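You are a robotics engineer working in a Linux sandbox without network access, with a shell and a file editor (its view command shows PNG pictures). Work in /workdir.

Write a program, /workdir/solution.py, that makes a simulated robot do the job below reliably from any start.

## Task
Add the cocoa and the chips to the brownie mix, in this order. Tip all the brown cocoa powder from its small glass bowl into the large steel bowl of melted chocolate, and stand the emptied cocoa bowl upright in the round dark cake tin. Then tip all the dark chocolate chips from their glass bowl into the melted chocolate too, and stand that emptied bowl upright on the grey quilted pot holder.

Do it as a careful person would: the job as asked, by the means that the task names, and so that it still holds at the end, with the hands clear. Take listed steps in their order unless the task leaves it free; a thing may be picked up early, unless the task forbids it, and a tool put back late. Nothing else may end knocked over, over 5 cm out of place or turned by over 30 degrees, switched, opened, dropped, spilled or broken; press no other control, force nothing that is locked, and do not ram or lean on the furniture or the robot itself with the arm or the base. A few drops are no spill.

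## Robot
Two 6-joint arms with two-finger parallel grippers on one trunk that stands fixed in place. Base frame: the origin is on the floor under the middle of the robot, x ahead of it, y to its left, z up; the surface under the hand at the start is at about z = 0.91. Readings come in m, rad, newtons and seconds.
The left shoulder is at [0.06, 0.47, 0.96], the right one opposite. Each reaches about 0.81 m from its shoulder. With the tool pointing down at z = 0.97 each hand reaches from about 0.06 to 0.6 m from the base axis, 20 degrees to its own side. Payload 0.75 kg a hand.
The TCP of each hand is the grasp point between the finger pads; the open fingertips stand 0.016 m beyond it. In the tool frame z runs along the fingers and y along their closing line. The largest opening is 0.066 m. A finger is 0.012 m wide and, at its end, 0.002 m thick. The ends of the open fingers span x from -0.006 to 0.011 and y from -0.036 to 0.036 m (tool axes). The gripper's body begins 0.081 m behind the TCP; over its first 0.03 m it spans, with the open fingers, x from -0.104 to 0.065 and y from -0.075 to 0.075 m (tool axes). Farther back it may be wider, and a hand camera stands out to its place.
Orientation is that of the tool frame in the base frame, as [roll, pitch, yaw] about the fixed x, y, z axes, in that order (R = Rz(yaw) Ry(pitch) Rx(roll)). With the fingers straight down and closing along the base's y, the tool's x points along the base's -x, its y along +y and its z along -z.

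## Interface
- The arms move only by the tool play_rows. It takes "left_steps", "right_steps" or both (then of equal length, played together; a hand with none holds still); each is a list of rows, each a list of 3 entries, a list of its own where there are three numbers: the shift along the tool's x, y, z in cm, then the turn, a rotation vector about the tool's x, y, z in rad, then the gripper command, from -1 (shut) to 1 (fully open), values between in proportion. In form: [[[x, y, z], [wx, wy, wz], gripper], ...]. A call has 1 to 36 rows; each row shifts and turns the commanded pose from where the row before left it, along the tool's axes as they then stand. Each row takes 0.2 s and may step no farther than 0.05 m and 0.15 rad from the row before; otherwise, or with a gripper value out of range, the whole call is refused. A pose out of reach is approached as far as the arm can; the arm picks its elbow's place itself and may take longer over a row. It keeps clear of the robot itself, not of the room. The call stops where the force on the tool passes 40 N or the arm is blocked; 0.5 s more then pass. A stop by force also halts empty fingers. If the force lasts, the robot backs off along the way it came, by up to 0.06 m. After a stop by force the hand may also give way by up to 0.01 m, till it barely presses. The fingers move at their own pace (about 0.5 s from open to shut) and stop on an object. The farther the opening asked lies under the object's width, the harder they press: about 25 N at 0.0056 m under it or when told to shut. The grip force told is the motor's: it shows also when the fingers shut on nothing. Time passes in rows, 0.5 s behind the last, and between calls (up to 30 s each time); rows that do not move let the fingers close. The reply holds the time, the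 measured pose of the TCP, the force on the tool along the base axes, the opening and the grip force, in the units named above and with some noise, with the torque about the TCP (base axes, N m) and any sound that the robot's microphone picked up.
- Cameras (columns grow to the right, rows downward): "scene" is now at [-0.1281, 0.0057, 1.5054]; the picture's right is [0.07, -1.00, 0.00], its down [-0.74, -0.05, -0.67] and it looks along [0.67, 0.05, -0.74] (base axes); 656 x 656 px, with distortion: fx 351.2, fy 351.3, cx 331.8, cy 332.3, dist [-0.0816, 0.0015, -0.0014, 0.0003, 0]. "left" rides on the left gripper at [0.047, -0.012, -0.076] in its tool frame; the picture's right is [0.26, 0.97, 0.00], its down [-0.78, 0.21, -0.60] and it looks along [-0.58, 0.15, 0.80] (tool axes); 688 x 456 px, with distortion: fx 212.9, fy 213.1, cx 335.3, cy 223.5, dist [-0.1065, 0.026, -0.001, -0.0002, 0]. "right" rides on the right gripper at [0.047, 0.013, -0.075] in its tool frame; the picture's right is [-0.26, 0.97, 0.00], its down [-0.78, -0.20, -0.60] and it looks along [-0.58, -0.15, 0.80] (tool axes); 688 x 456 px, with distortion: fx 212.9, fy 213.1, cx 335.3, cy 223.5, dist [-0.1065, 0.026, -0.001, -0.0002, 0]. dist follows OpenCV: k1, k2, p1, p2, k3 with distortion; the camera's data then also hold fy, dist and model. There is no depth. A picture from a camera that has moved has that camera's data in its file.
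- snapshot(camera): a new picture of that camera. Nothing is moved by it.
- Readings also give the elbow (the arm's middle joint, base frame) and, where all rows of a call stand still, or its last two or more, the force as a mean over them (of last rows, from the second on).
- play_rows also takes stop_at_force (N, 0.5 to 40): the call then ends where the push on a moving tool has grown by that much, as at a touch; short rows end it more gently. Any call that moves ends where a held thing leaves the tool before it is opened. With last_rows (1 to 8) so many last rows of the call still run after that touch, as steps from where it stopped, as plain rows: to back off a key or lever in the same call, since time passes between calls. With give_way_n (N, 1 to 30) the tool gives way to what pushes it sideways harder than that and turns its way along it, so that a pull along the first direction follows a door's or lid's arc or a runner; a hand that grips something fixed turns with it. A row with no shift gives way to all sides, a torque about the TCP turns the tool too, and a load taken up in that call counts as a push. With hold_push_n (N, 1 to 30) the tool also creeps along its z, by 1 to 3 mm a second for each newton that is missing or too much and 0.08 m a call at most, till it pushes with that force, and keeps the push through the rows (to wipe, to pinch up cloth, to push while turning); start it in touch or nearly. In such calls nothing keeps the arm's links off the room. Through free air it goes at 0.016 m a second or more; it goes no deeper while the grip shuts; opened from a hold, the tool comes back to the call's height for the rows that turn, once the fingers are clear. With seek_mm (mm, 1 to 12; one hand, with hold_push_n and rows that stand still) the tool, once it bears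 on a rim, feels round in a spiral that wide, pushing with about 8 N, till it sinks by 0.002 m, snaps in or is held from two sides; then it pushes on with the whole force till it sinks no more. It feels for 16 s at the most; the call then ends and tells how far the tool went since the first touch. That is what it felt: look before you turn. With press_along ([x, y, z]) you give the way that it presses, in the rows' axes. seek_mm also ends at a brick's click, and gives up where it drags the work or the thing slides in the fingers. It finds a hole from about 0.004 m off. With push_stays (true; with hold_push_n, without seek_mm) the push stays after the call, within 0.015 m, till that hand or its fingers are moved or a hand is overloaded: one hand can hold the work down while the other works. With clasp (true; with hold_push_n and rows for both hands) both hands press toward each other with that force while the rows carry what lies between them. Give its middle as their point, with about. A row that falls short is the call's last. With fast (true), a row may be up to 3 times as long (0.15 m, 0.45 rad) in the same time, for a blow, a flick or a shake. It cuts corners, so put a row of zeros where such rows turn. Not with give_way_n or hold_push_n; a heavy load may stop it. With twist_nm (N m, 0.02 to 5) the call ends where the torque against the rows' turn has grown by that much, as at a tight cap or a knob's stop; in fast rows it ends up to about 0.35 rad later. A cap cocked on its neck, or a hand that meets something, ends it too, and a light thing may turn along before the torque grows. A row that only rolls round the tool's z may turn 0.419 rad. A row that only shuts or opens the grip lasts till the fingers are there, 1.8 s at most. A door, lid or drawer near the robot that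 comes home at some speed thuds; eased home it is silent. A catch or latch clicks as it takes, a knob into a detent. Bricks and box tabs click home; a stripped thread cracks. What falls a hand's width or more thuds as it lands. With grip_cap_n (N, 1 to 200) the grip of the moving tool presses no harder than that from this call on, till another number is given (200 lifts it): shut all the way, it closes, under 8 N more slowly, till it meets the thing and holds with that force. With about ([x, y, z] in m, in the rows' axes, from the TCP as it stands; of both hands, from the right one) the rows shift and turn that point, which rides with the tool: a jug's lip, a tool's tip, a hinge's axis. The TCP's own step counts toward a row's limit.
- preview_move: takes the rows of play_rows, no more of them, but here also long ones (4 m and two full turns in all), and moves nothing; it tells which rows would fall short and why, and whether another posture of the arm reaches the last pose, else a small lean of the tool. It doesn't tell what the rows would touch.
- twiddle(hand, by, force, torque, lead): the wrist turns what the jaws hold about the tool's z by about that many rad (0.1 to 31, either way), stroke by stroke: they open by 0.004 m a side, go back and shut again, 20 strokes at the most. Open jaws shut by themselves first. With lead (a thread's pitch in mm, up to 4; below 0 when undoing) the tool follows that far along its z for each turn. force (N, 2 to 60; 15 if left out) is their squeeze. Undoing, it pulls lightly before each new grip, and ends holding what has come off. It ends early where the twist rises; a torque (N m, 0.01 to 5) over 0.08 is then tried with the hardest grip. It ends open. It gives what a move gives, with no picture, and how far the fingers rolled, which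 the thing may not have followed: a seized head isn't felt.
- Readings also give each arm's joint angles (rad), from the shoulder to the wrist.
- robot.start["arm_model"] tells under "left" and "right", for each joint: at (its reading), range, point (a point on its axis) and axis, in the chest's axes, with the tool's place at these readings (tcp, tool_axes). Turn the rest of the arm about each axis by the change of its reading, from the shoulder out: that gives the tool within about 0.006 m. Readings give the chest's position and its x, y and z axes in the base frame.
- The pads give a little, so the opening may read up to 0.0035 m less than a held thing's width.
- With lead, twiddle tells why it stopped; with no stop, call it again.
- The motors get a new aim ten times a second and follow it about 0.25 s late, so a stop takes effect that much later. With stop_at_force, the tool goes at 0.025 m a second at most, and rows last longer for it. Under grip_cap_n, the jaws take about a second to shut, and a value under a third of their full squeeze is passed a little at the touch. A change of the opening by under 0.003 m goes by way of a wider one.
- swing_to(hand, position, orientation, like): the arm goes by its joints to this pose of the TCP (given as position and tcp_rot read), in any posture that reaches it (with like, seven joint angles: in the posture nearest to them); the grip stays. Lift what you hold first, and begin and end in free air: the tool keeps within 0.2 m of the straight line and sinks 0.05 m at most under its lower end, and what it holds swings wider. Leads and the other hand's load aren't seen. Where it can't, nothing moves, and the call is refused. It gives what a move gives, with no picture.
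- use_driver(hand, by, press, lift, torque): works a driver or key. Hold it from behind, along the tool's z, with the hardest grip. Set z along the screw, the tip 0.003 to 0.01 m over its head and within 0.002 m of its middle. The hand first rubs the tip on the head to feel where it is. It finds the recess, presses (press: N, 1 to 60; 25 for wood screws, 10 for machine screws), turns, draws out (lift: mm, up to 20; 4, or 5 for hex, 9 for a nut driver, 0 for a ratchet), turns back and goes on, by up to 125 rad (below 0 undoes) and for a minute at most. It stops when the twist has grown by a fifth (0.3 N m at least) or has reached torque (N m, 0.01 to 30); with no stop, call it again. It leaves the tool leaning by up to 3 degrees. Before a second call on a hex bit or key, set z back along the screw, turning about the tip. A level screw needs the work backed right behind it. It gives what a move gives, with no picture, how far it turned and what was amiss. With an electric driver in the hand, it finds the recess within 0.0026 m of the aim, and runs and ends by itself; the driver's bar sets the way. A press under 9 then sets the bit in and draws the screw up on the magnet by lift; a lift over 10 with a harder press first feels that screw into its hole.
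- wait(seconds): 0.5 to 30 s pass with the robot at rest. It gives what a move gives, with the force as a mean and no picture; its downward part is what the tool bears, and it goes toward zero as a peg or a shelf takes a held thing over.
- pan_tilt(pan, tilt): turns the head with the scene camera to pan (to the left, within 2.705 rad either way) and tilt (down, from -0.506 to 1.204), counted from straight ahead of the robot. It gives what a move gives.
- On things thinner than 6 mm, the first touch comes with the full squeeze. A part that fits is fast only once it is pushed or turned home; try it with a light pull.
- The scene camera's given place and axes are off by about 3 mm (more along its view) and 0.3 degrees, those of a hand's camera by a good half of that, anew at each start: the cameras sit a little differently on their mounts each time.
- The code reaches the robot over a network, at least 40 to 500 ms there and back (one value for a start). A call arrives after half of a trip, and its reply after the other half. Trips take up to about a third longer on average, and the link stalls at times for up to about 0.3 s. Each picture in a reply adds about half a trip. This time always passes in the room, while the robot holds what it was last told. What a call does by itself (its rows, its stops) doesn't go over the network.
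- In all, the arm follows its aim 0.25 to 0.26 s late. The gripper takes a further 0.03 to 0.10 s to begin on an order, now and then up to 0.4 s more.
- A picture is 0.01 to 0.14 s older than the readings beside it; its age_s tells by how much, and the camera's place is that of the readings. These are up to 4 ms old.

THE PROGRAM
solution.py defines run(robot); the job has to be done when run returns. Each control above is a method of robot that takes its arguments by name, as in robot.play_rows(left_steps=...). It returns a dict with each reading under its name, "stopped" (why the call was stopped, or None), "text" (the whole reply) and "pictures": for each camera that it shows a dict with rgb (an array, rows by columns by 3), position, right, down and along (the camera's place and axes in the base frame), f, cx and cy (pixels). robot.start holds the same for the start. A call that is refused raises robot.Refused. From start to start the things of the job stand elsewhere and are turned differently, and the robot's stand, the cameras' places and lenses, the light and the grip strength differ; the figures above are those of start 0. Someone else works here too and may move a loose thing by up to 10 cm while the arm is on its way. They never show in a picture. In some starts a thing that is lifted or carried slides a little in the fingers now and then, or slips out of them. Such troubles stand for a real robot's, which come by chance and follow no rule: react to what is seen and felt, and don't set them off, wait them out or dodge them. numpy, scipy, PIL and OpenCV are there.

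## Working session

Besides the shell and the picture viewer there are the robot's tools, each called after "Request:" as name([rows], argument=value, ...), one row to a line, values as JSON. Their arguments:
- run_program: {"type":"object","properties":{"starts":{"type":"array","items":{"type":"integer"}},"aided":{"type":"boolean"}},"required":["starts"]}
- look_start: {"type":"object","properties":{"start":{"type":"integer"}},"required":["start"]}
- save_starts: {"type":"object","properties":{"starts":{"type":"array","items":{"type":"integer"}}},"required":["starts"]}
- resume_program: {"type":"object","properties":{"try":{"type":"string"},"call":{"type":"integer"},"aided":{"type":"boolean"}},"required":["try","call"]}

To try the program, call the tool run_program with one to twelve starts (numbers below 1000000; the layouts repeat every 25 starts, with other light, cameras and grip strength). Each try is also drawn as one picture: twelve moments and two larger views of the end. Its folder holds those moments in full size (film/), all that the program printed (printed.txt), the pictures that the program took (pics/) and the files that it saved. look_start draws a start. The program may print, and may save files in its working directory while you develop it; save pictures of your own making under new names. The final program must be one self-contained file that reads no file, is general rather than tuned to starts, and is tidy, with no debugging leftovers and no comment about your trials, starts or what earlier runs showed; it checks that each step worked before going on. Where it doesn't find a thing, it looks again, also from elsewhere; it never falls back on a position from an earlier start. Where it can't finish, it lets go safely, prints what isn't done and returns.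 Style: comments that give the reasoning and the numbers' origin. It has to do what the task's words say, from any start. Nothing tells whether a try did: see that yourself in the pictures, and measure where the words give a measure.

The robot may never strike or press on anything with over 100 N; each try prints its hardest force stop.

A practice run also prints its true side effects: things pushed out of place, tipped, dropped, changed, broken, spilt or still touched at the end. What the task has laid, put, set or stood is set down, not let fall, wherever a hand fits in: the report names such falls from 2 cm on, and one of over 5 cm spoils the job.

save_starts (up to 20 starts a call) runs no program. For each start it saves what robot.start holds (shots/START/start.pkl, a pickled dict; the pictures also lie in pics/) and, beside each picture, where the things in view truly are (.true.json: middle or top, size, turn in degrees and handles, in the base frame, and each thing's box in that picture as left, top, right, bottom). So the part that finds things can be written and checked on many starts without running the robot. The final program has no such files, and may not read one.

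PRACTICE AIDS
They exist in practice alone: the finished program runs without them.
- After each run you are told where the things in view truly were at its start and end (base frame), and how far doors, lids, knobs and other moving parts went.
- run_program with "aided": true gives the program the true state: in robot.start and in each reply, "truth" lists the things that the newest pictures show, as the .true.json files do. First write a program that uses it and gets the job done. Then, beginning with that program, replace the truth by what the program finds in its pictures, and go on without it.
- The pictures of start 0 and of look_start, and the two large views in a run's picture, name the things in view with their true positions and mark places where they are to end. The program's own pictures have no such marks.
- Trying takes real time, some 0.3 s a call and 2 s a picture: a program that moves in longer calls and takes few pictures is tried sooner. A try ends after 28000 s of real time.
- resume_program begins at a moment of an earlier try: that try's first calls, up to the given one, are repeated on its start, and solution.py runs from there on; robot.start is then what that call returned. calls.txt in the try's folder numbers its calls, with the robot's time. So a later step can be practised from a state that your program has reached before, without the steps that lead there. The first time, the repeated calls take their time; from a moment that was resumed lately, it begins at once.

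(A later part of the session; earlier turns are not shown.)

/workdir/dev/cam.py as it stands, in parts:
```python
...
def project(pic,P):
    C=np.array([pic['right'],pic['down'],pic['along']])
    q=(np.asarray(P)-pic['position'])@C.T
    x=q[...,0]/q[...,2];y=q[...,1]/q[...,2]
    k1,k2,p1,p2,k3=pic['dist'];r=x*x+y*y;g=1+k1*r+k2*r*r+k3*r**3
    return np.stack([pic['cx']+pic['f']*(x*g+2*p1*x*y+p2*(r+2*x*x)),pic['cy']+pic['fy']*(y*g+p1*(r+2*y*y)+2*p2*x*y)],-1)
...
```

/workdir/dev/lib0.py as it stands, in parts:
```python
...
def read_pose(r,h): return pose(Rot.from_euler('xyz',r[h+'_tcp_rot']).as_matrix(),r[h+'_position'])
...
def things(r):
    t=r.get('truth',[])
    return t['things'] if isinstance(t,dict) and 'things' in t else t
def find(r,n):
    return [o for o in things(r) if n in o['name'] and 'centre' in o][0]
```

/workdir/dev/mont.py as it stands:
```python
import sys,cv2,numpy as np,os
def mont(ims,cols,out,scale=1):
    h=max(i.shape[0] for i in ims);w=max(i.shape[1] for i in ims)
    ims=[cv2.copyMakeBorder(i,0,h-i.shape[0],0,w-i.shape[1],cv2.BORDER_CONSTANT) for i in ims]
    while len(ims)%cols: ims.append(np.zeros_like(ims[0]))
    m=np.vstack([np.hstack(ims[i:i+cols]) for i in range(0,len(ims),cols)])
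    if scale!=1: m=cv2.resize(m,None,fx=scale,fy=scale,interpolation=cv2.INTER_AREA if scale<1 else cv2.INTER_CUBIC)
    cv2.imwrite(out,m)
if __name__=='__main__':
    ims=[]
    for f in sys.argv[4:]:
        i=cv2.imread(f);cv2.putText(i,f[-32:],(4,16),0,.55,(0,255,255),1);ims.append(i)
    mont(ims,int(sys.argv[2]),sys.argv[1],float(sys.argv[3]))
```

Request:
save_starts(starts=[50,51,52,53,54,55,56,57,58,59,60,61,62,63,64,65,66,67,68,69])

```text
shots/50: start.pkl, pics/000_scene.true.json, pics/000_right.true.json, pics/000_left.true.json
shots/51: start.pkl, pics/000_scene.true.json, pics/000_right.true.json, pics/000_left.true.json
shots/52: start.pkl, pics/000_scene.true.json, pics/000_right.true.json, pics/000_left.true.json
shots/53: start.pkl, pics/000_scene.true.json, pics/000_right.true.json, pics/000_left.true.json
shots/54: start.pkl, pics/000_scene.true.json, pics/000_right.true.json, pics/000_left.true.json
shots/55: start.pkl, pics/000_scene.true.json, pics/000_right.true.json, pics/000_left.true.json
shots/56: start.pkl, pics/000_scene.true.json, pics/000_right.true.json, pics/000_left.true.json
shots/57: start.pkl, pics/000_scene.true.json, pics/000_right.true.json, pics/000_left.true.json
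shots/58: start.pkl, pics/000_scene.true.json, pics/000_right.true.json, pics/000_left.true.json
shots/59: start.pkl, pics/000_scene.true.json, pics/000_right.true.json, pics/000_left.true.json
shots/60: start.pkl, pics/000_scene.true.json, pics/000_right.true.json, pics/000_left.true.json
shots/61: start.pkl, pics/000_scene.true.json, pics/000_right.true.json, pics/000_left.true.json
shots/62: start.pkl, pics/000_scene.true.json, pics/000_right.true.json, pics/000_left.true.json
shots/63: start.pkl, pics/000_scene.true.json, pics/000_right.true.json, pics/000_left.true.json
shots/64: start.pkl, pics/000_scene.true.json, pics/000_right.true.json, pics/000_left.true.json
shots/65: start.pkl, pics/000_scene.true.json, pics/000_right.true.json, pics/000_left.true.json
shots/66: start.pkl, pics/000_scene.true.json, pics/000_right.true.json, pics/000_left.true.json
shots/67: start.pkl, pics/000_scene.true.json, pics/000_right.true.json, pics/000_left.true.json
shots/68: start.pkl, pics/000_scene.true.json, pics/000_right.true.json, pics/000_left.true.json
shots/69: start.pkl, pics/000_scene.true.json, pics/000_right.true.json, pics/000_left.true.json
```

```bash
cd /workdir; cat > dev/t3.py <<'EOF'
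import sys;sys.path.insert(0,'dev')
from lib0 import *;from cam import *
from scipy.optimize import least_squares
s=pickle.load(open('shots/0/start.pkl','rb'));p=dict(s['pictures']['right']);T=read_pose(s,'right')
p['position']=T[:3,:3].T@(p['position']-T[:3,3])
for k in('right','down','along'):p[k]=T[:3,:3].T@p[k]
for name,sg,obs in (('tip',-1,[(266,194),(291,187)]),('bulge',-1,[(92,315),(146,318),(229,322)]),('knee',-1,[(146,266),(192,264)]),('base',-1,[(240,392),(276,390),(330,386)]),('farbulge',-1,[(10,335),(68,325),(145,315)]),('tipR',1,[(406,157),(377,165)]),('bulgeR',1,[(626,250),(511,272)])):
    W=[.066,.04,.003]
    f=lambda x:np.concatenate([project(p,x+[0,sg*w/2,0])-o for w,o in zip(W,obs)])
    r=least_squares(f,np.array([0,0,-.02]));print(name,(r.x*1e3).round(1),r.fun.round(1))
import glob,json
for i in sorted(int(d.split('/')[1]) for d in glob.glob('shots/*')):
    s=pickle.load(open(f'shots/{i}/start.pkl','rb'))
    if i%5==0:
        T=read_pose(s,'right');p=s['pictures']['right'];q=s['pictures']['scene']
        print(i,s['head pan, tilt'],q['f'],q['dist'][:2],p['f'],p['dist'][:2],(T[:3,:3].T@(p['position']-T[:3,3])).round(4),(T[:3,:3].T@p['along']).round(3))
EOF
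python3 dev/t3.py; grep -h -o '"name": "[^"]*"' shots/*/pics/*true.json | sort | uniq -c; grep -h -o '"size": [^]]*' shots/*/pics/*true.json | sort | uniq -c
```

```text
tip [ 8.9  1.2 13.8] [-0.1 -0.2  0.1  0.2]
bulge [ 21.9 -10.3 -57.5] [  2.8  11.7  -1.4   2.1  -0.9 -11.5]
knee [ 24.5  -4.5 -46. ] [ 0.7  3.6 -0.7 -3.4]
base [-26.4  -6.9 -56.1] [ 0.4 -0.9 -0.7 -0.   0.3  0.9]
farbulge [ 24.6 -25.3 -58.1] [-0.   1.3  0.6 -0.  -0.4 -1.2]
tipR [ 9.1  1.7 14.8] [ 0.1  0.5 -0.1 -0.6]
bulgeR [ 23.    8.8 -59.4] [ 0.1  0.5 -0.1 -0.6]
0 [0.072, 0.831] 351.2 [-0.0816  0.0015] 212.9 [-0.1065  0.026 ] [ 0.0472  0.0128 -0.0754] [-0.576 -0.154  0.803]
5 [-0.04, 0.717] 382.7 [-0.0816  0.0015] 212.9 [-0.1065  0.026 ] [ 0.0474  0.0123 -0.0755] [-0.577 -0.152  0.802]
10 [0.005, 0.892] 368.0 [-0.0816  0.0015] 212.9 [-0.1065  0.026 ] [ 0.0472  0.013  -0.0754] [-0.577 -0.154  0.802]
15 [0.054, 0.888] 383.8 [-0.0816  0.0015] 212.9 [-0.1065  0.026 ] [ 0.047   0.013  -0.0754] [-0.578 -0.155  0.801]
25 [0.079, 0.672] 345.3 [-0.0816  0.0015] 212.9 [-0.1065  0.026 ] [ 0.0471  0.0121 -0.0748] [-0.577 -0.153  0.803]
30 [-0.033, 0.747] 367.6 [-0.0816  0.0015] 212.9 [-0.1065  0.026 ] [ 0.0467  0.0119 -0.0757] [-0.577 -0.155  0.802]
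35 [0.054, 0.853] 390.8 [-0.0816  0.0015] 212.9 [-0.1065  0.026 ] [ 0.0471  0.0118 -0.0754] [-0.577 -0.151  0.803]
40 [0.066, 0.749] 401.0 [-0.0816  0.0015] 212.9 [-0.1065  0.026 ] [ 0.0467  0.0126 -0.0755] [-0.576 -0.152  0.803]
50 [0.086, 0.813] 377.2 [-0.0816  0.0015] 212.9 [-0.1065  0.026 ] [ 0.0472  0.0128 -0.0755] [-0.577 -0.154  0.802]
55 [-0.016, 0.817] 396.3 [-0.0816  0.0015] 212.9 [-0.1065  0.026 ] [ 0.0472  0.0129 -0.0753] [-0.577 -0.154  0.802]
60 [0.052, 0.796] 395.6 [-0.0816  0.0015] 212.9 [-0.1065  0.026 ] [ 0.0476  0.0125 -0.0753] [-0.576 -0.153  0.803]
65 [0.045, 0.778] 404.1 [-0.0816  0.0015] 212.9 [-0.1065  0.026 ] [ 0.0472  0.0127 -0.0754] [-0.576 -0.153  0.803]
    342 "name": "cake tin"
    180 "name": "glass bowl of chocolate chips"
    111 "name": "kitchen scale tare button"
     63 "name": "large glass bowl of sugar"
    180 "name": "large steel mixing bowl"
    180 "name": "pot holder"
    180 "name": "small glass bowl of cocoa"
    117 "name": "top left bench unit drawer"
     45 "name": "top right bench unit drawer"
    180 "size": [0.112, 0.112, 0.056
    180 "size": [0.139, 0.139, 0.066
    180 "size": [0.146, 0.146
    180 "size": [0.182, 0.201, 0.012
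    162 "size": [0.21, 0.207, 0.075
     63 "size": [0.255, 0.255, 0.106
    180 "size": [0.301, 0.301, 0.106
```

```bash
cd /workdir; cat > dev/t4.py <<'EOF'
import sys;sys.path.insert(0,'dev')
from lib0 import *;from cam import *
import glob,json
np.set_printoptions(precision=2,suppress=True,linewidth=150)
def samp(p,P):
    u=project(p,P).astype(np.float32)
    return cv2.remap(p['rgb'].astype(np.float32),u[...,0],u[...,1],cv2.INTER_LINEAR)
res={}
for i in sorted(int(d.split('/')[1]) for d in glob.glob('shots/*')):
    p=pickle.load(open(f'shots/{i}/start.pkl','rb'))['pictures']['scene']
    t={'truth':json.load(open(f'shots/{i}/pics/000_scene.true.json'))}
    g=np.mgrid[.35:.8:.005,-.5:.5:.005];P=np.stack([g[0],g[1],g[0]*0+.91],-1)
    v=samp(p,P).reshape(-1,3);y=v[:,1]-v[:,2];wood=np.median(v[y>np.percentile(y,70)],0)
    res.setdefault('wood',[]).append(wood)
    for n,z,r in (('cocoa',.932,.018),('chips',.932,.025),('steel',.955,.06),('tin',.985,.07),('holder',.92,.06)):
        c=find(t,n)['centre'];g=np.mgrid[-r:r:.002,-r:r:.002];P=np.stack([g[0]+c[0],g[1]+c[1],g[0]*0+z],-1)
        v=np.log((cv2.GaussianBlur(samp(p,P),(0,0),1.5).reshape(-1,3)+8)/(wood+8))
        f=np.stack([v[:,1],v[:,0]-v[:,1],v[:,2]-v[:,1]],-1)
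        res.setdefault(n,[]).append(np.r_[np.median(f,0),f.std(0)])
for k,v in res.items():
    v=np.array(v);print(k,v.mean(0),v.min(0),v.max(0))
EOF
python3 dev/t4.py
```

```text
Traceback (most recent call last):
  File "/workdir/dev/t4.py", line 16, in <module>
    c=find(t,n)['centre'];g=np.mgrid[-r:r:.002,-r:r:.002];P=np.stack([g[0]+c[0],g[1]+c[1],g[0]*0+z],-1)
      ~~~~^^^^^
  File "/workdir/dev/lib0.py", line 52, in find
    return [o for o in things(r) if n in o['name'] and 'centre' in o][0]
           ~~~~~~~~~~~~~~~~~~~~~~~~~~~~~~~~~~~~~~~~~~~~~~~~~~~~~~~~~~^^^
IndexError: list index out of range
```

```bash
cd /workdir; for n in cocoa chips steel '"size": \[0.21, ' holder; do echo $n; grep -L "$n" shots/*/pics/000_scene.true.json; done; cat shots/25/pics/000_scene.true.json | head -c 1500
```

```text
cocoa
chips
steel
"size": \[0.21,
shots/19/pics/000_scene.true.json
shots/32/pics/000_scene.true.json
shots/44/pics/000_scene.true.json
shots/57/pics/000_scene.true.json
shots/69/pics/000_scene.true.json
shots/7/pics/000_scene.true.json
holder
{"time_s": 0.0, "things": [{"name": "small glass bowl of cocoa", "centre": [0.376, -0.215, 0.938], "size": [0.112, 0.112, 0.056], "yaw": 133.0, "tilt": 0, "foot_top_z": [0.91, 0.966], "box": [426, 376, 481, 425]}, {"name": "large steel mixing bowl", "centre": [0.49, 0.05, 0.963], "size": [0.301, 0.301, 0.106], "yaw": -90.0, "tilt": 0, "foot_top_z": [0.91, 1.016], "box": [266, 302, 398, 393]}, {"name": "cake tin", "top": [0.58, -0.21, 0.914], "size": [0.146, 0.146], "yaw": -90.0}, {"name": "glass bowl of chocolate chips", "centre": [0.355, 0.309, 0.943], "size": [0.139, 0.139, 0.066], "yaw": -163.0, "tilt": 0, "foot_top_z": [0.91, 0.976], "box": [173, 362, 240, 420]}, {"name": "pot holder", "centre": [0.624, 0.312, 0.916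], "size": [0.182, 0.201, 0.012], "yaw": 85.0, "tilt": 0, "foot_top_z": [0.91, 0.922], "box": [204, 306, 283, 354]}, {"name": "cake tin", "centre": [0.58, -0.21, 0.947], "size": [0.21, 0.207, 0.075], "yaw": -90.0, "tilt": 0, "foot_top_z": [0.91, 0.985], "box": [395, 306, 480, 378]}, {"name": "top right bench unit drawer", "centre": [0.517, -0.565, 0.779], "handles": [[0.272, -0.565, 0.797]], "moves": "slides", "axis": [-1.0, 0.0, 0.0], "now": 0.0, "shut_open": [0.0, 0.475], "box": [455, 446, 704, 502]}]}
```

```bash
cd /workdir; cat >> dev/lib0.py <<'EOF'
def where(r,n):
    o=[o for o in things(r) if n in o['name']][0]
    return np.array(o.get('centre',o.get('top')))
EOF
sed -i "s/c=find(t,n)\['centre'\]/c=where(t,n)/" dev/t4.py; python3 dev/t4.py
```

```text
wood [157.51 143.46 108.88] [139.09 123.96  88.5 ] [182.02 166.1  129.35]
cocoa [-0.66  0.23  0.14  0.05  0.02  0.01] [-0.76  0.21  0.13  0.02  0.    0.  ] [-0.59  0.24  0.16  0.12  0.05  0.03]
chips [-1.17  0.    0.26  0.22  0.04  0.02] [-1.34 -0.03  0.24  0.14  0.03  0.02] [-1.06  0.03  0.28  0.3   0.07  0.04]
steel [-1.07  0.07  0.24  0.12  0.05  0.06] [-1.14  0.03  0.2   0.09  0.04  0.04] [-0.98  0.12  0.29  0.17  0.07  0.08]
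tin [-0.97 -0.11  0.29  0.26  0.01  0.01] [-1.04 -0.11  0.28  0.24  0.01  0.01] [-0.9  -0.1   0.31  0.3   0.01  0.01]
holder [-0.27 -0.14  0.33  0.03  0.01  0.01] [-0.3  -0.14  0.32  0.02  0.01  0.  ] [-0.24 -0.14  0.34  0.03  0.01  0.01]
```

```bash
cd /workdir; cat > dev/p1_head.py <<'EOF'
"""Tip the cocoa, then the chips, into the steel bowl and put the emptied glass bowls away.

Both glass bowls are wider than the gripper opens, so each is pinched by its rim.
The head camera finds the things by outline and colour, and finds each of them again
just before it is used, because someone may have moved it. The hand camera measures
the rim relative to the fingers, which takes the error of the arm's readings out of
the grasp. Lengths are in metres, and poses are 4 x 4 matrices in the base frame. A
bowl's frame lies in the middle of its rim, with z out of the mouth and x towards the
pinched spot.
"""
from dataclasses import dataclass

import cv2
import numpy as np
from scipy.spatial.transform import Rotation

X, Y, Z = np.eye(3)
COUNTER_Z = 0.91                    # given with the task


@dataclass(frozen=True)
class Thing:
    """Measured size and looks of a thing; colours are those of View.colours."""
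    name: str
    radius: float                   # of its upper edge; half the side of a square
    corner: float                   # radius of that edge's corners: all of it, if round
    height: float
    patch_radius: float             # a disc about its axis that shows its colour
    patch_height: float
    colour: tuple
    tolerance: tuple                # about three times the colour's spread


COCOA = Thing("cocoa bowl", 0.056, 0.056, 0.056, 0.028, 0.020,
              (-0.66, 0.23, 0.14), (0.50, 0.13, 0.13))
CHIPS = Thing("chips bowl", 0.0695, 0.0695, 0.066, 0.038, 0.020,
              (-1.25, 0.0, 0.26), (0.70, 0.11, 0.15))
STEEL = Thing("steel bowl", 0.150, 0.150, 0.106, 0.080, 0.050,
              (-1.00, 0.10, 0.22), (0.50, 0.17, 0.20))
TIN = Thing("cake tin", 0.103, 0.103, 0.075, 0.090, 0.075,
            (-0.97, -0.11, 0.29), (0.65, 0.07, 0.10))
HOLDER = Thing("pot holder", 0.090, 0.030, 0.012, 0.075, 0.010,
               (-0.30, -0.14, 0.33), (0.35, 0.07, 0.10))

RIM_TUBE = 0.002                    # half the thickness of the glass
WALL_LEAN = np.radians(15)          # of both glass bowls' walls, just under the rim


class Trouble(Exception):
    """A step did not work and the job cannot go on."""


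# ---------------------------------------------------------------- geometry

def unit(v):
    return v / np.linalg.norm(v, axis=-1, keepdims=True)


def heading(angle):
    """Level unit vector(s) at that angle from x."""
    return np.stack([np.cos(angle), np.sin(angle), np.zeros_like(angle, float)], axis=-1)


def bearing(v):
    return np.arctan2(v[1], v[0])


def turn(rotvec):
    return Rotation.from_rotvec(rotvec).as_matrix()


def pose(rotation, position):
    result = np.eye(4)
    result[:3, :3], result[:3, 3] = rotation, position
    return result


def shifted(frame, by):
    return pose(frame[:3, :3], frame[:3, 3] + by)


def transform(frame, points):
    return points @ frame[:3, :3].T + frame[:3, 3]


def angle_between(a, b):
    return np.arccos(np.clip(unit(a) @ unit(b), -1, 1))


EOF
cat > dev/p2_vision.py <<'EOF'
# ---------------------------------------------------------------- seeing

CELL = 0.002                        # of the top views: about a pixel of the head camera
COUNTER_AREA = ((0.10, 0.95), (-0.80, 0.80))    # all that the arms reach, and a margin


def blur(image, sigma):
    return cv2.GaussianBlur(image, (0, 0), sigma)


def correlate(image, kernel):
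    return cv2.filter2D(image.astype(np.float32), -1, kernel.astype(np.float32),
                        borderType=cv2.BORDER_CONSTANT)


def area_about(centre, half):
    return [(c - half, c + half) for c in centre[:2]]


def grid(area, z):
    x, y = np.meshgrid(*(np.arange(*span, CELL) for span in area), indexing="ij")
    return np.stack([x, y, np.full_like(x, z)], axis=-1)


def edge_distance(radius, corner, yaw=0.0):
    """Kernel with each cell's signed distance from a rounded square (or a circle)."""
    cells = int(radius * (1 if corner == radius else 1.35) / CELL) + 5
    u, v = np.mgrid[-cells:cells + 1, -cells:cells + 1] * CELL
    c, s = np.cos(yaw), np.sin(yaw)
    a, b = np.abs(c * u + s * v) - radius + corner, np.abs(c * v - s * u) - radius + corner
    return np.hypot(np.maximum(a, 0), np.maximum(b, 0)) - corner


class View:
    """One picture, with the geometry of its camera."""

    def __init__(self, picture):
        self.camera = picture
        self.position = np.asarray(picture["position"], float)
        self.axes = np.array([picture[key] for key in ("right", "down", "along")], float)
        # Logarithms turn exposure and colour cast into offsets; the 8 tames dark grain.
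        self.log_rgb = np.log(picture["rgb"].astype(np.float32) + 8)

    def project(self, points):
        """Pixels of points; those behind or far beside the lens fall outside the picture."""
        cam = self.camera
        local = (points - self.position) @ self.axes.T
        depth = np.maximum(local[..., 2], 0.3 * np.linalg.norm(local[..., :2], axis=-1) + 1e-6)
        x, y = local[..., 0] / depth, local[..., 1] / depth
        k1, k2, p1, p2, k3 = cam["dist"]
        r2 = x * x + y * y
        gain = 1 + r2 * (k1 + r2 * (k2 + r2 * k3))
        u = x * gain + 2 * p1 * x * y + p2 * (r2 + 2 * x * x)
        v = y * gain + p1 * (r2 + 2 * y * y) + 2 * p2 * x * y
        return np.stack([cam["cx"] + cam["f"] * u, cam["cy"] + cam["fy"] * v], axis=-1)

    def sample(self, image, points):
        """The image's values at a 2-D array of points; zero outside the picture."""
        return cv2.remap(image, self.project(points).astype(np.float32), None, cv2.INTER_LINEAR)

    def colours(self, points):
        """Brightness, redness and blueness of each pixel, relative to the wooden counter.

        The wood is the yellowest third of what shows at these points. Colours measured
        against it hardly change with the light or the camera.
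        """
        seen = self.sample(self.log_rgb, points).reshape(-1, 3)
        yellow = np.exp(seen[:, 1]) - np.exp(seen[:, 2])
        if yellow.max() > 0:
            seen = seen[yellow >= np.percentile(yellow[yellow > 0], 70)]
        red, green, blue = cv2.split(self.log_rgb - np.median(seen, axis=0))
        return cv2.merge([green, red - green, blue - green])

    def match(self, thing, area):
        """Best place for the thing on the counter, and the shares of outline and colour seen.

        The picture is laid on the level plane of the thing's upper edge, where that edge
        has its true shape and size. An edge counts by its direction, not by its contrast,
        so glass is found like steel, and a hidden part only costs its share.
        """
        colours = self.colours(grid(area, COUNTER_Z))
        places = grid(area, COUNTER_Z + thing.height - RIM_TUBE)
        top = blur(self.sample(colours, places), 0.7) * np.float32([1, 2, 2])
        du, dv = np.gradient(top, axis=(0, 1))
        uu, uv, vv = (blur((a * b).sum(axis=2), 0.8) for a, b in ((du, du), (du, dv), (dv, dv)))
        strength = uu + vv + 0.04 ** 2          # the wood's grain stays under 0.04 a cell
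        outline = np.full(strength.shape, -1.0)
        for yaw in [0] if thing.corner == thing.radius else np.radians(np.arange(0, 90, 3)):
            distance = edge_distance(thing.radius, thing.corner, yaw) + RIM_TUBE
            weight = np.exp(-0.5 * (distance / CELL) ** 2)
            weight /= weight.sum()
            twice = 2 * np.arctan2(*np.gradient(distance)[::-1])
            outline = np.maximum(outline, correlate((uu - vv) / strength, weight * np.cos(twice))
                                 + correlate(2 * uv / strength, weight * np.sin(twice)))

        patch = blur(self.sample(colours, grid(area, COUNTER_Z + thing.patch_height)), 1.5)
        disc = edge_distance(thing.patch_radius, thing.patch_radius) < 0
        colour = correlate((np.abs(patch - thing.colour) < thing.tolerance).all(axis=2),
                           disc / disc.sum())
        best = np.unravel_index(np.argmax(outline * (0.2 + colour)), outline.shape)
        return np.append(places[best][:2], COUNTER_Z), outline[best], colour[best]

    def rim_scores(self, bowl, centres, rotations, image, pixels):
        """For many poses of a glass bowl: how well the picture shows its rim there.

        The rim is a thin tube. Its sharp edge is the one towards the air: the outer one
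        where the wall is seen from inside, else the inner one. The glass beside that
        edge is mostly darker than the background; where it glints it is brighter.
        """
        spokes = heading(np.linspace(0, 2 * np.pi, 96, endpoint=False))
        outward = spokes @ rotations.transpose(0, 2, 1)
        mouth = rotations[:, None, :, 2]
        points = centres[:, None] + (bowl.radius - RIM_TUBE) * outward
        rays = points - self.position
        wall = outward * np.cos(WALL_LEAN) - mouth * np.sin(WALL_LEAN)
        to_air = unit(np.cross(rays, np.cross(mouth, outward)))
        to_air *= np.sign((wall * rays).sum(axis=-1, keepdims=True))
        step = pixels * np.linalg.norm(rays, axis=-1, keepdims=True) / self.camera["f"]
        air, glass = (self.sample(image, points + to_air * (RIM_TUBE + side * step))
                      for side in (1, -1))
        contrast = np.tanh((air - glass) / 0.35)
        return np.maximum(contrast, -0.5 * contrast).mean(axis=1)

    def fit_rim(self, bowl, guess, pivot, shift_spread, turn_spread):
        """Pose of the glass bowl near a guess, and its score.

        A cloud of shifts and of turns about the pivot is narrowed round its best members,
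        while the picture goes from blurred to sharp. Straying from the guess costs a
        little, which settles what the picture leaves open.
        """
        random = np.random.default_rng(0)
        spread = np.repeat([shift_spread, turn_spread], 3)
        cloud = random.normal(size=(1500, 6))
        for pixels in np.geomspace(3.5, 1.0, 16):
            turns = turn(cloud[:, 3:] * spread[3:])
            centres = pivot + turns @ (guess[:3, 3] - pivot) + cloud[:, :3] * spread[:3]
            rotations = turns @ guess[:3, :3]
            scores = self.rim_scores(bowl, centres, rotations,
                                     blur(self.log_rgb[..., 1], 0.6 * pixels), pixels)
            order = np.argsort(0.002 * (cloud ** 2).sum(axis=1) - scores)
            elite = cloud[order[:40]]
            cloud = random.multivariate_normal(elite.mean(axis=0), 1.5 * np.cov(elite.T), 400)
        return pose(rotations[order[0]], centres[order[0]]), scores[order[0]]


EOF
cat > dev/load.py <<'EOF'
import sys,pickle,glob,json,time
sys.path.insert(0,'dev')
from mont import mont
from lib0 import things,where,read_pose
exec(''.join(open(f).read() for f in sorted(glob.glob('dev/p[0-8]_*.py'))))
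np.set_printoptions(precision=3,suppress=True,linewidth=150)
KEY={'cocoa':COCOA,'chips':CHIPS,'steel':STEEL,'tin':TIN,'holder':HOLDER}
def drawrim(v,b,Ps,S=2,crop=True):
    im=cv2.resize(v.camera['rgb'][...,::-1],None,fx=S,fy=S,interpolation=cv2.INTER_CUBIC)
    for P,col in zip(Ps,[(0,255,0),(0,0,255),(255,0,0)]):
        U=v.project(transform(P,heading(np.linspace(0,6.283,80))*(b.radius-RIM_TUBE)))
        for u in U: cv2.circle(im,tuple(((u+.5)*S).astype(int)),1,col,-1)
    if crop:
        c=((U.min(0)+U.max(0))/2*S);im=cv2.getRectSubPix(im,(int(300*S),int(260*S)),tuple(c.astype(float)))
    return im
EOF
cat > dev/t5.py <<'EOF'
exec(open('dev/load.py').read())
res={}
t0=time.time()
for i in sorted(int(d.split('/')[1]) for d in glob.glob('shots/*')):
    v=View(pickle.load(open(f'shots/{i}/start.pkl','rb'))['pictures']['scene'])
    t={'truth':json.load(open(f'shots/{i}/pics/000_scene.true.json'))}
    for n,th in KEY.items():
        p,o,c=v.match(th,COUNTER_AREA);e=(p-where(t,n))[:2]*1e3
        if np.hypot(*e)>15: print(i,n,e,o,c)
        res.setdefault(n,[]).append([*e,o,c])
print(time.time()-t0)
for k,v in res.items():
    v=np.array(v);print(k,v.mean(0),v.std(0),v.min(0),v.max(0))
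EOF
python3 dev/t5.py
cat > dev/t6.py <<'EOF'
exec(open('dev/load.py').read())
ims=[]
for run in('002_start0','003_start3'):
  for tag,cam,r in pickle.load(open(f'runs/{run}/log.pkl','rb')):
    if cam=='scene' or tag not in('hover','pre','at'):continue
    n='cocoa' if cam=='right' else 'chips';b=KEY[n]
    v=View(r['pictures'][cam]);w=where(r,n)
    p,o,c=v.match(b,area_about(w,.2))
    g=pose(np.eye(3),p+Z*(b.height-RIM_TUBE));t0=time.time()
    P,s=v.fit_rim(b,g,g[:3,3],.005,.06)
    w[2]=g[2,3]
    print(run,tag,cam,(p-w)[:2]*1e3,round(o,2),round(c,2),'fit',(P[:3,3]-w)*1e3,np.degrees(P[:2,2]),round(s,2),round(time.time()-t0,2))
    ims.append(drawrim(v,b,[P],1.5))
mont(ims,4,'view/m.png')
EOF
python3 dev/t6.py
```

```text
2 holder [-19.  -2.] 0.7511150240898132 1.0
4 cocoa [15. -8.] 0.5842991471290588 0.9770115
4 steel [22.  0.] 0.8711416721343994 1.0
4 tin [15. -6.] 0.7468539476394653 0.99999994
10 holder [-16.   2.] 0.7621546983718872 1.0
19 holder [-18.   2.] 0.7052792310714722 1.0
25 holder [16. 12.] 0.7072028517723083 1.0
28 holder [-16.   0.] 0.7672804594039917 1.0
32 holder [20.  6.] 0.6917097568511963 1.0
40 holder [-16.  -8.] 0.7855287194252014 1.0
51 holder [-20.   0.] 0.6640207171440125 1.0
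56 steel [10. 12.] 0.8767765760421753 0.9992021
61 steel [12. 10.] 0.8553733825683594 1.0
62 steel [12. 10.] 0.8522685170173645 1.0
65 holder [-14.   8.] 0.7631235122680664 1.0
76.63237977027893
cocoa [1.467 0.4   0.601 0.994] [5.309 3.367 0.037 0.01 ] [-11.     -8.      0.531   0.951] [15.     7.     0.679  1.   ]
chips [1.083 1.1   0.595 0.937] [4.428 3.203 0.063 0.056] [-11.     -9.      0.448   0.745] [10.     8.     0.705  1.   ]
steel [2.767 3.467 0.847 0.996] [6.664 3.649 0.02  0.009] [-10.     -6.      0.809   0.94 ] [22.  12.   0.9  1. ]
tin [2.667 3.717 0.709 0.996] [4.233 3.292 0.027 0.005] [-8.    -6.     0.654  0.983] [15.    10.     0.764  1.   ]
holder [-6.617  2.3    0.703  1.   ] [8.062 3.383 0.04  0.   ] [-20.     -8.      0.595   0.999] [20.    12.     0.786  1.   ]
002_start0 hover right [-4.  0.] 0.82 1.0 fit [-3.932 -0.387 -3.419] [-6.953 -4.945] 0.62 0.19
002_start0 pre right [-2.  0.] 0.63 1.0 fit [-3.292 -1.028 -1.408] [-1.851 -2.296] 0.67 0.17
002_start0 at right [-4. -4.] 0.53 0.87 fit [-3.769 -2.189 -1.327] [ 0.359 -1.294] 0.57 0.15
002_start0 hover left [-8.  2.] 0.62 0.82 fit [-2.476  1.255 -1.849] [-6.122  1.484] 0.52 0.17
002_start0 pre left [-2.  4.] 0.53 0.77 fit [-1.829  0.959 -0.427] [-4.504  1.431] 0.55 0.15
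002_start0 at left [-4.  4.] 0.5 0.65 fit [-2.639  1.226 -5.113] [ 1.898 -0.108] 0.47 0.15
003_start3 pre right [-22.  -6.] 0.56 1.0 fit [-15.828  -3.689  -8.723] [ 0.523 -3.202] 0.58 0.16
003_start3 pre left [8. 2.] 0.43 0.87 fit [ 4.485 -0.771 -1.761] [ 8.815 -3.28 ] 0.45 0.17
```

View /workdir/view/m.png

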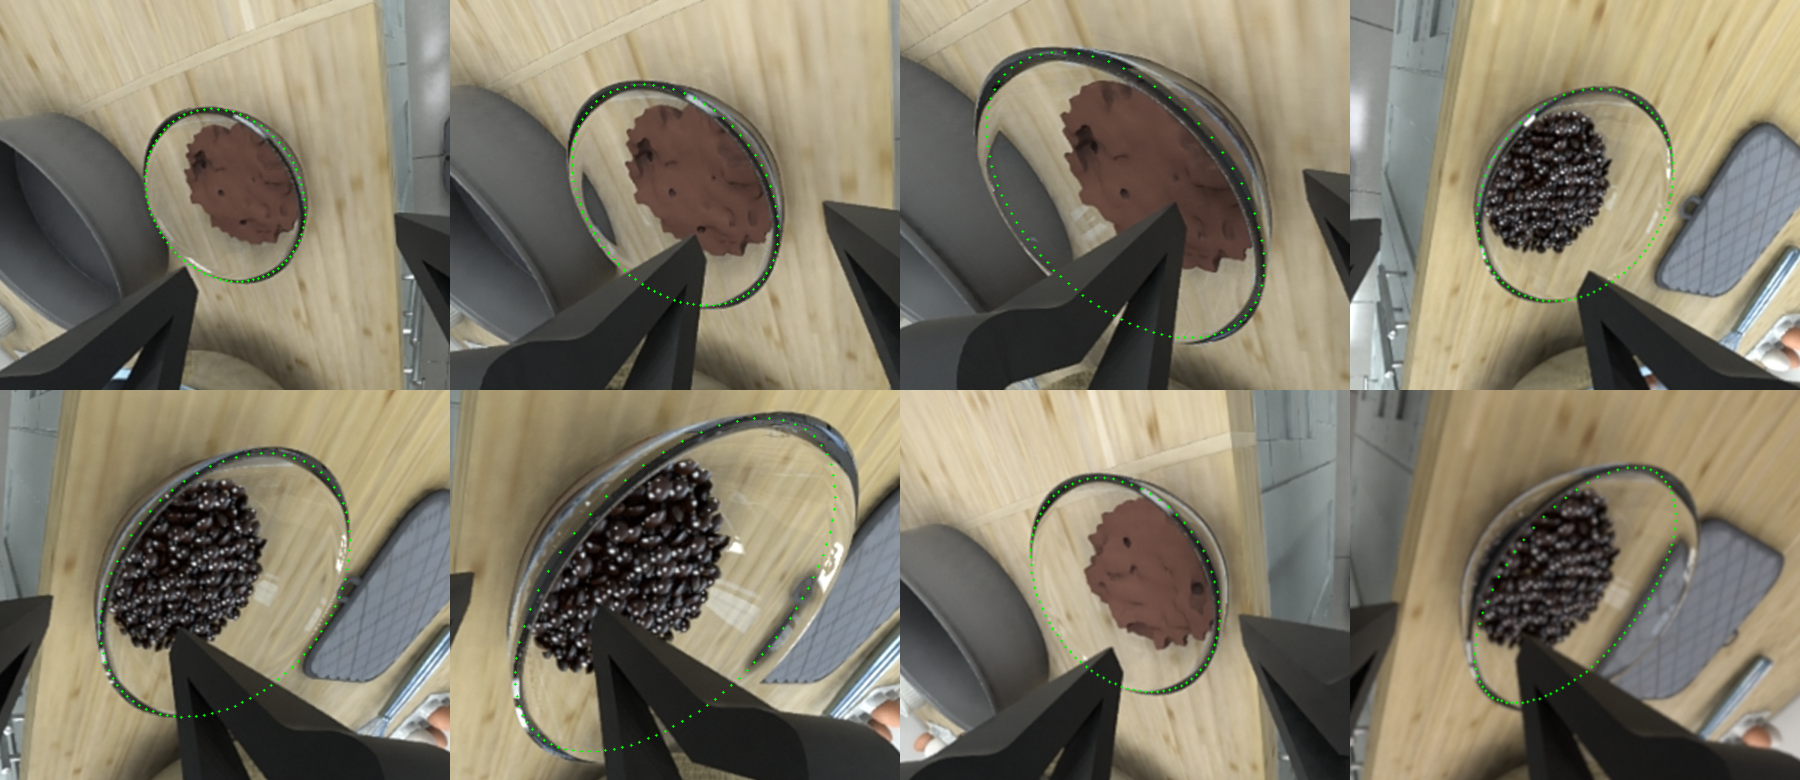

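```bash
cd /workdir; python3 - <<'EOF'
import cv2,sys
sys.path.insert(0,'dev')
from mont import mont
def c(f,x,y,w,h,s): return cv2.resize(cv2.imread(f)[y:y+h,x:x+w],None,fx=s,fy=s,interpolation=cv2.INTER_CUBIC)
mont([c('runs/002_start0/pics/026_left.png',305,55,175,170,4.4),c('runs/002_start0/pics/004_right.png',210,65,175,170,4.4),c('runs/003_start3/pics/054_left.png',325,60,190,185,4),c('runs/003_start3/pics/061_left.png',315,35,300,280,2.6)],2,'view/m.png')
EOF
```

```text
(no output)
```

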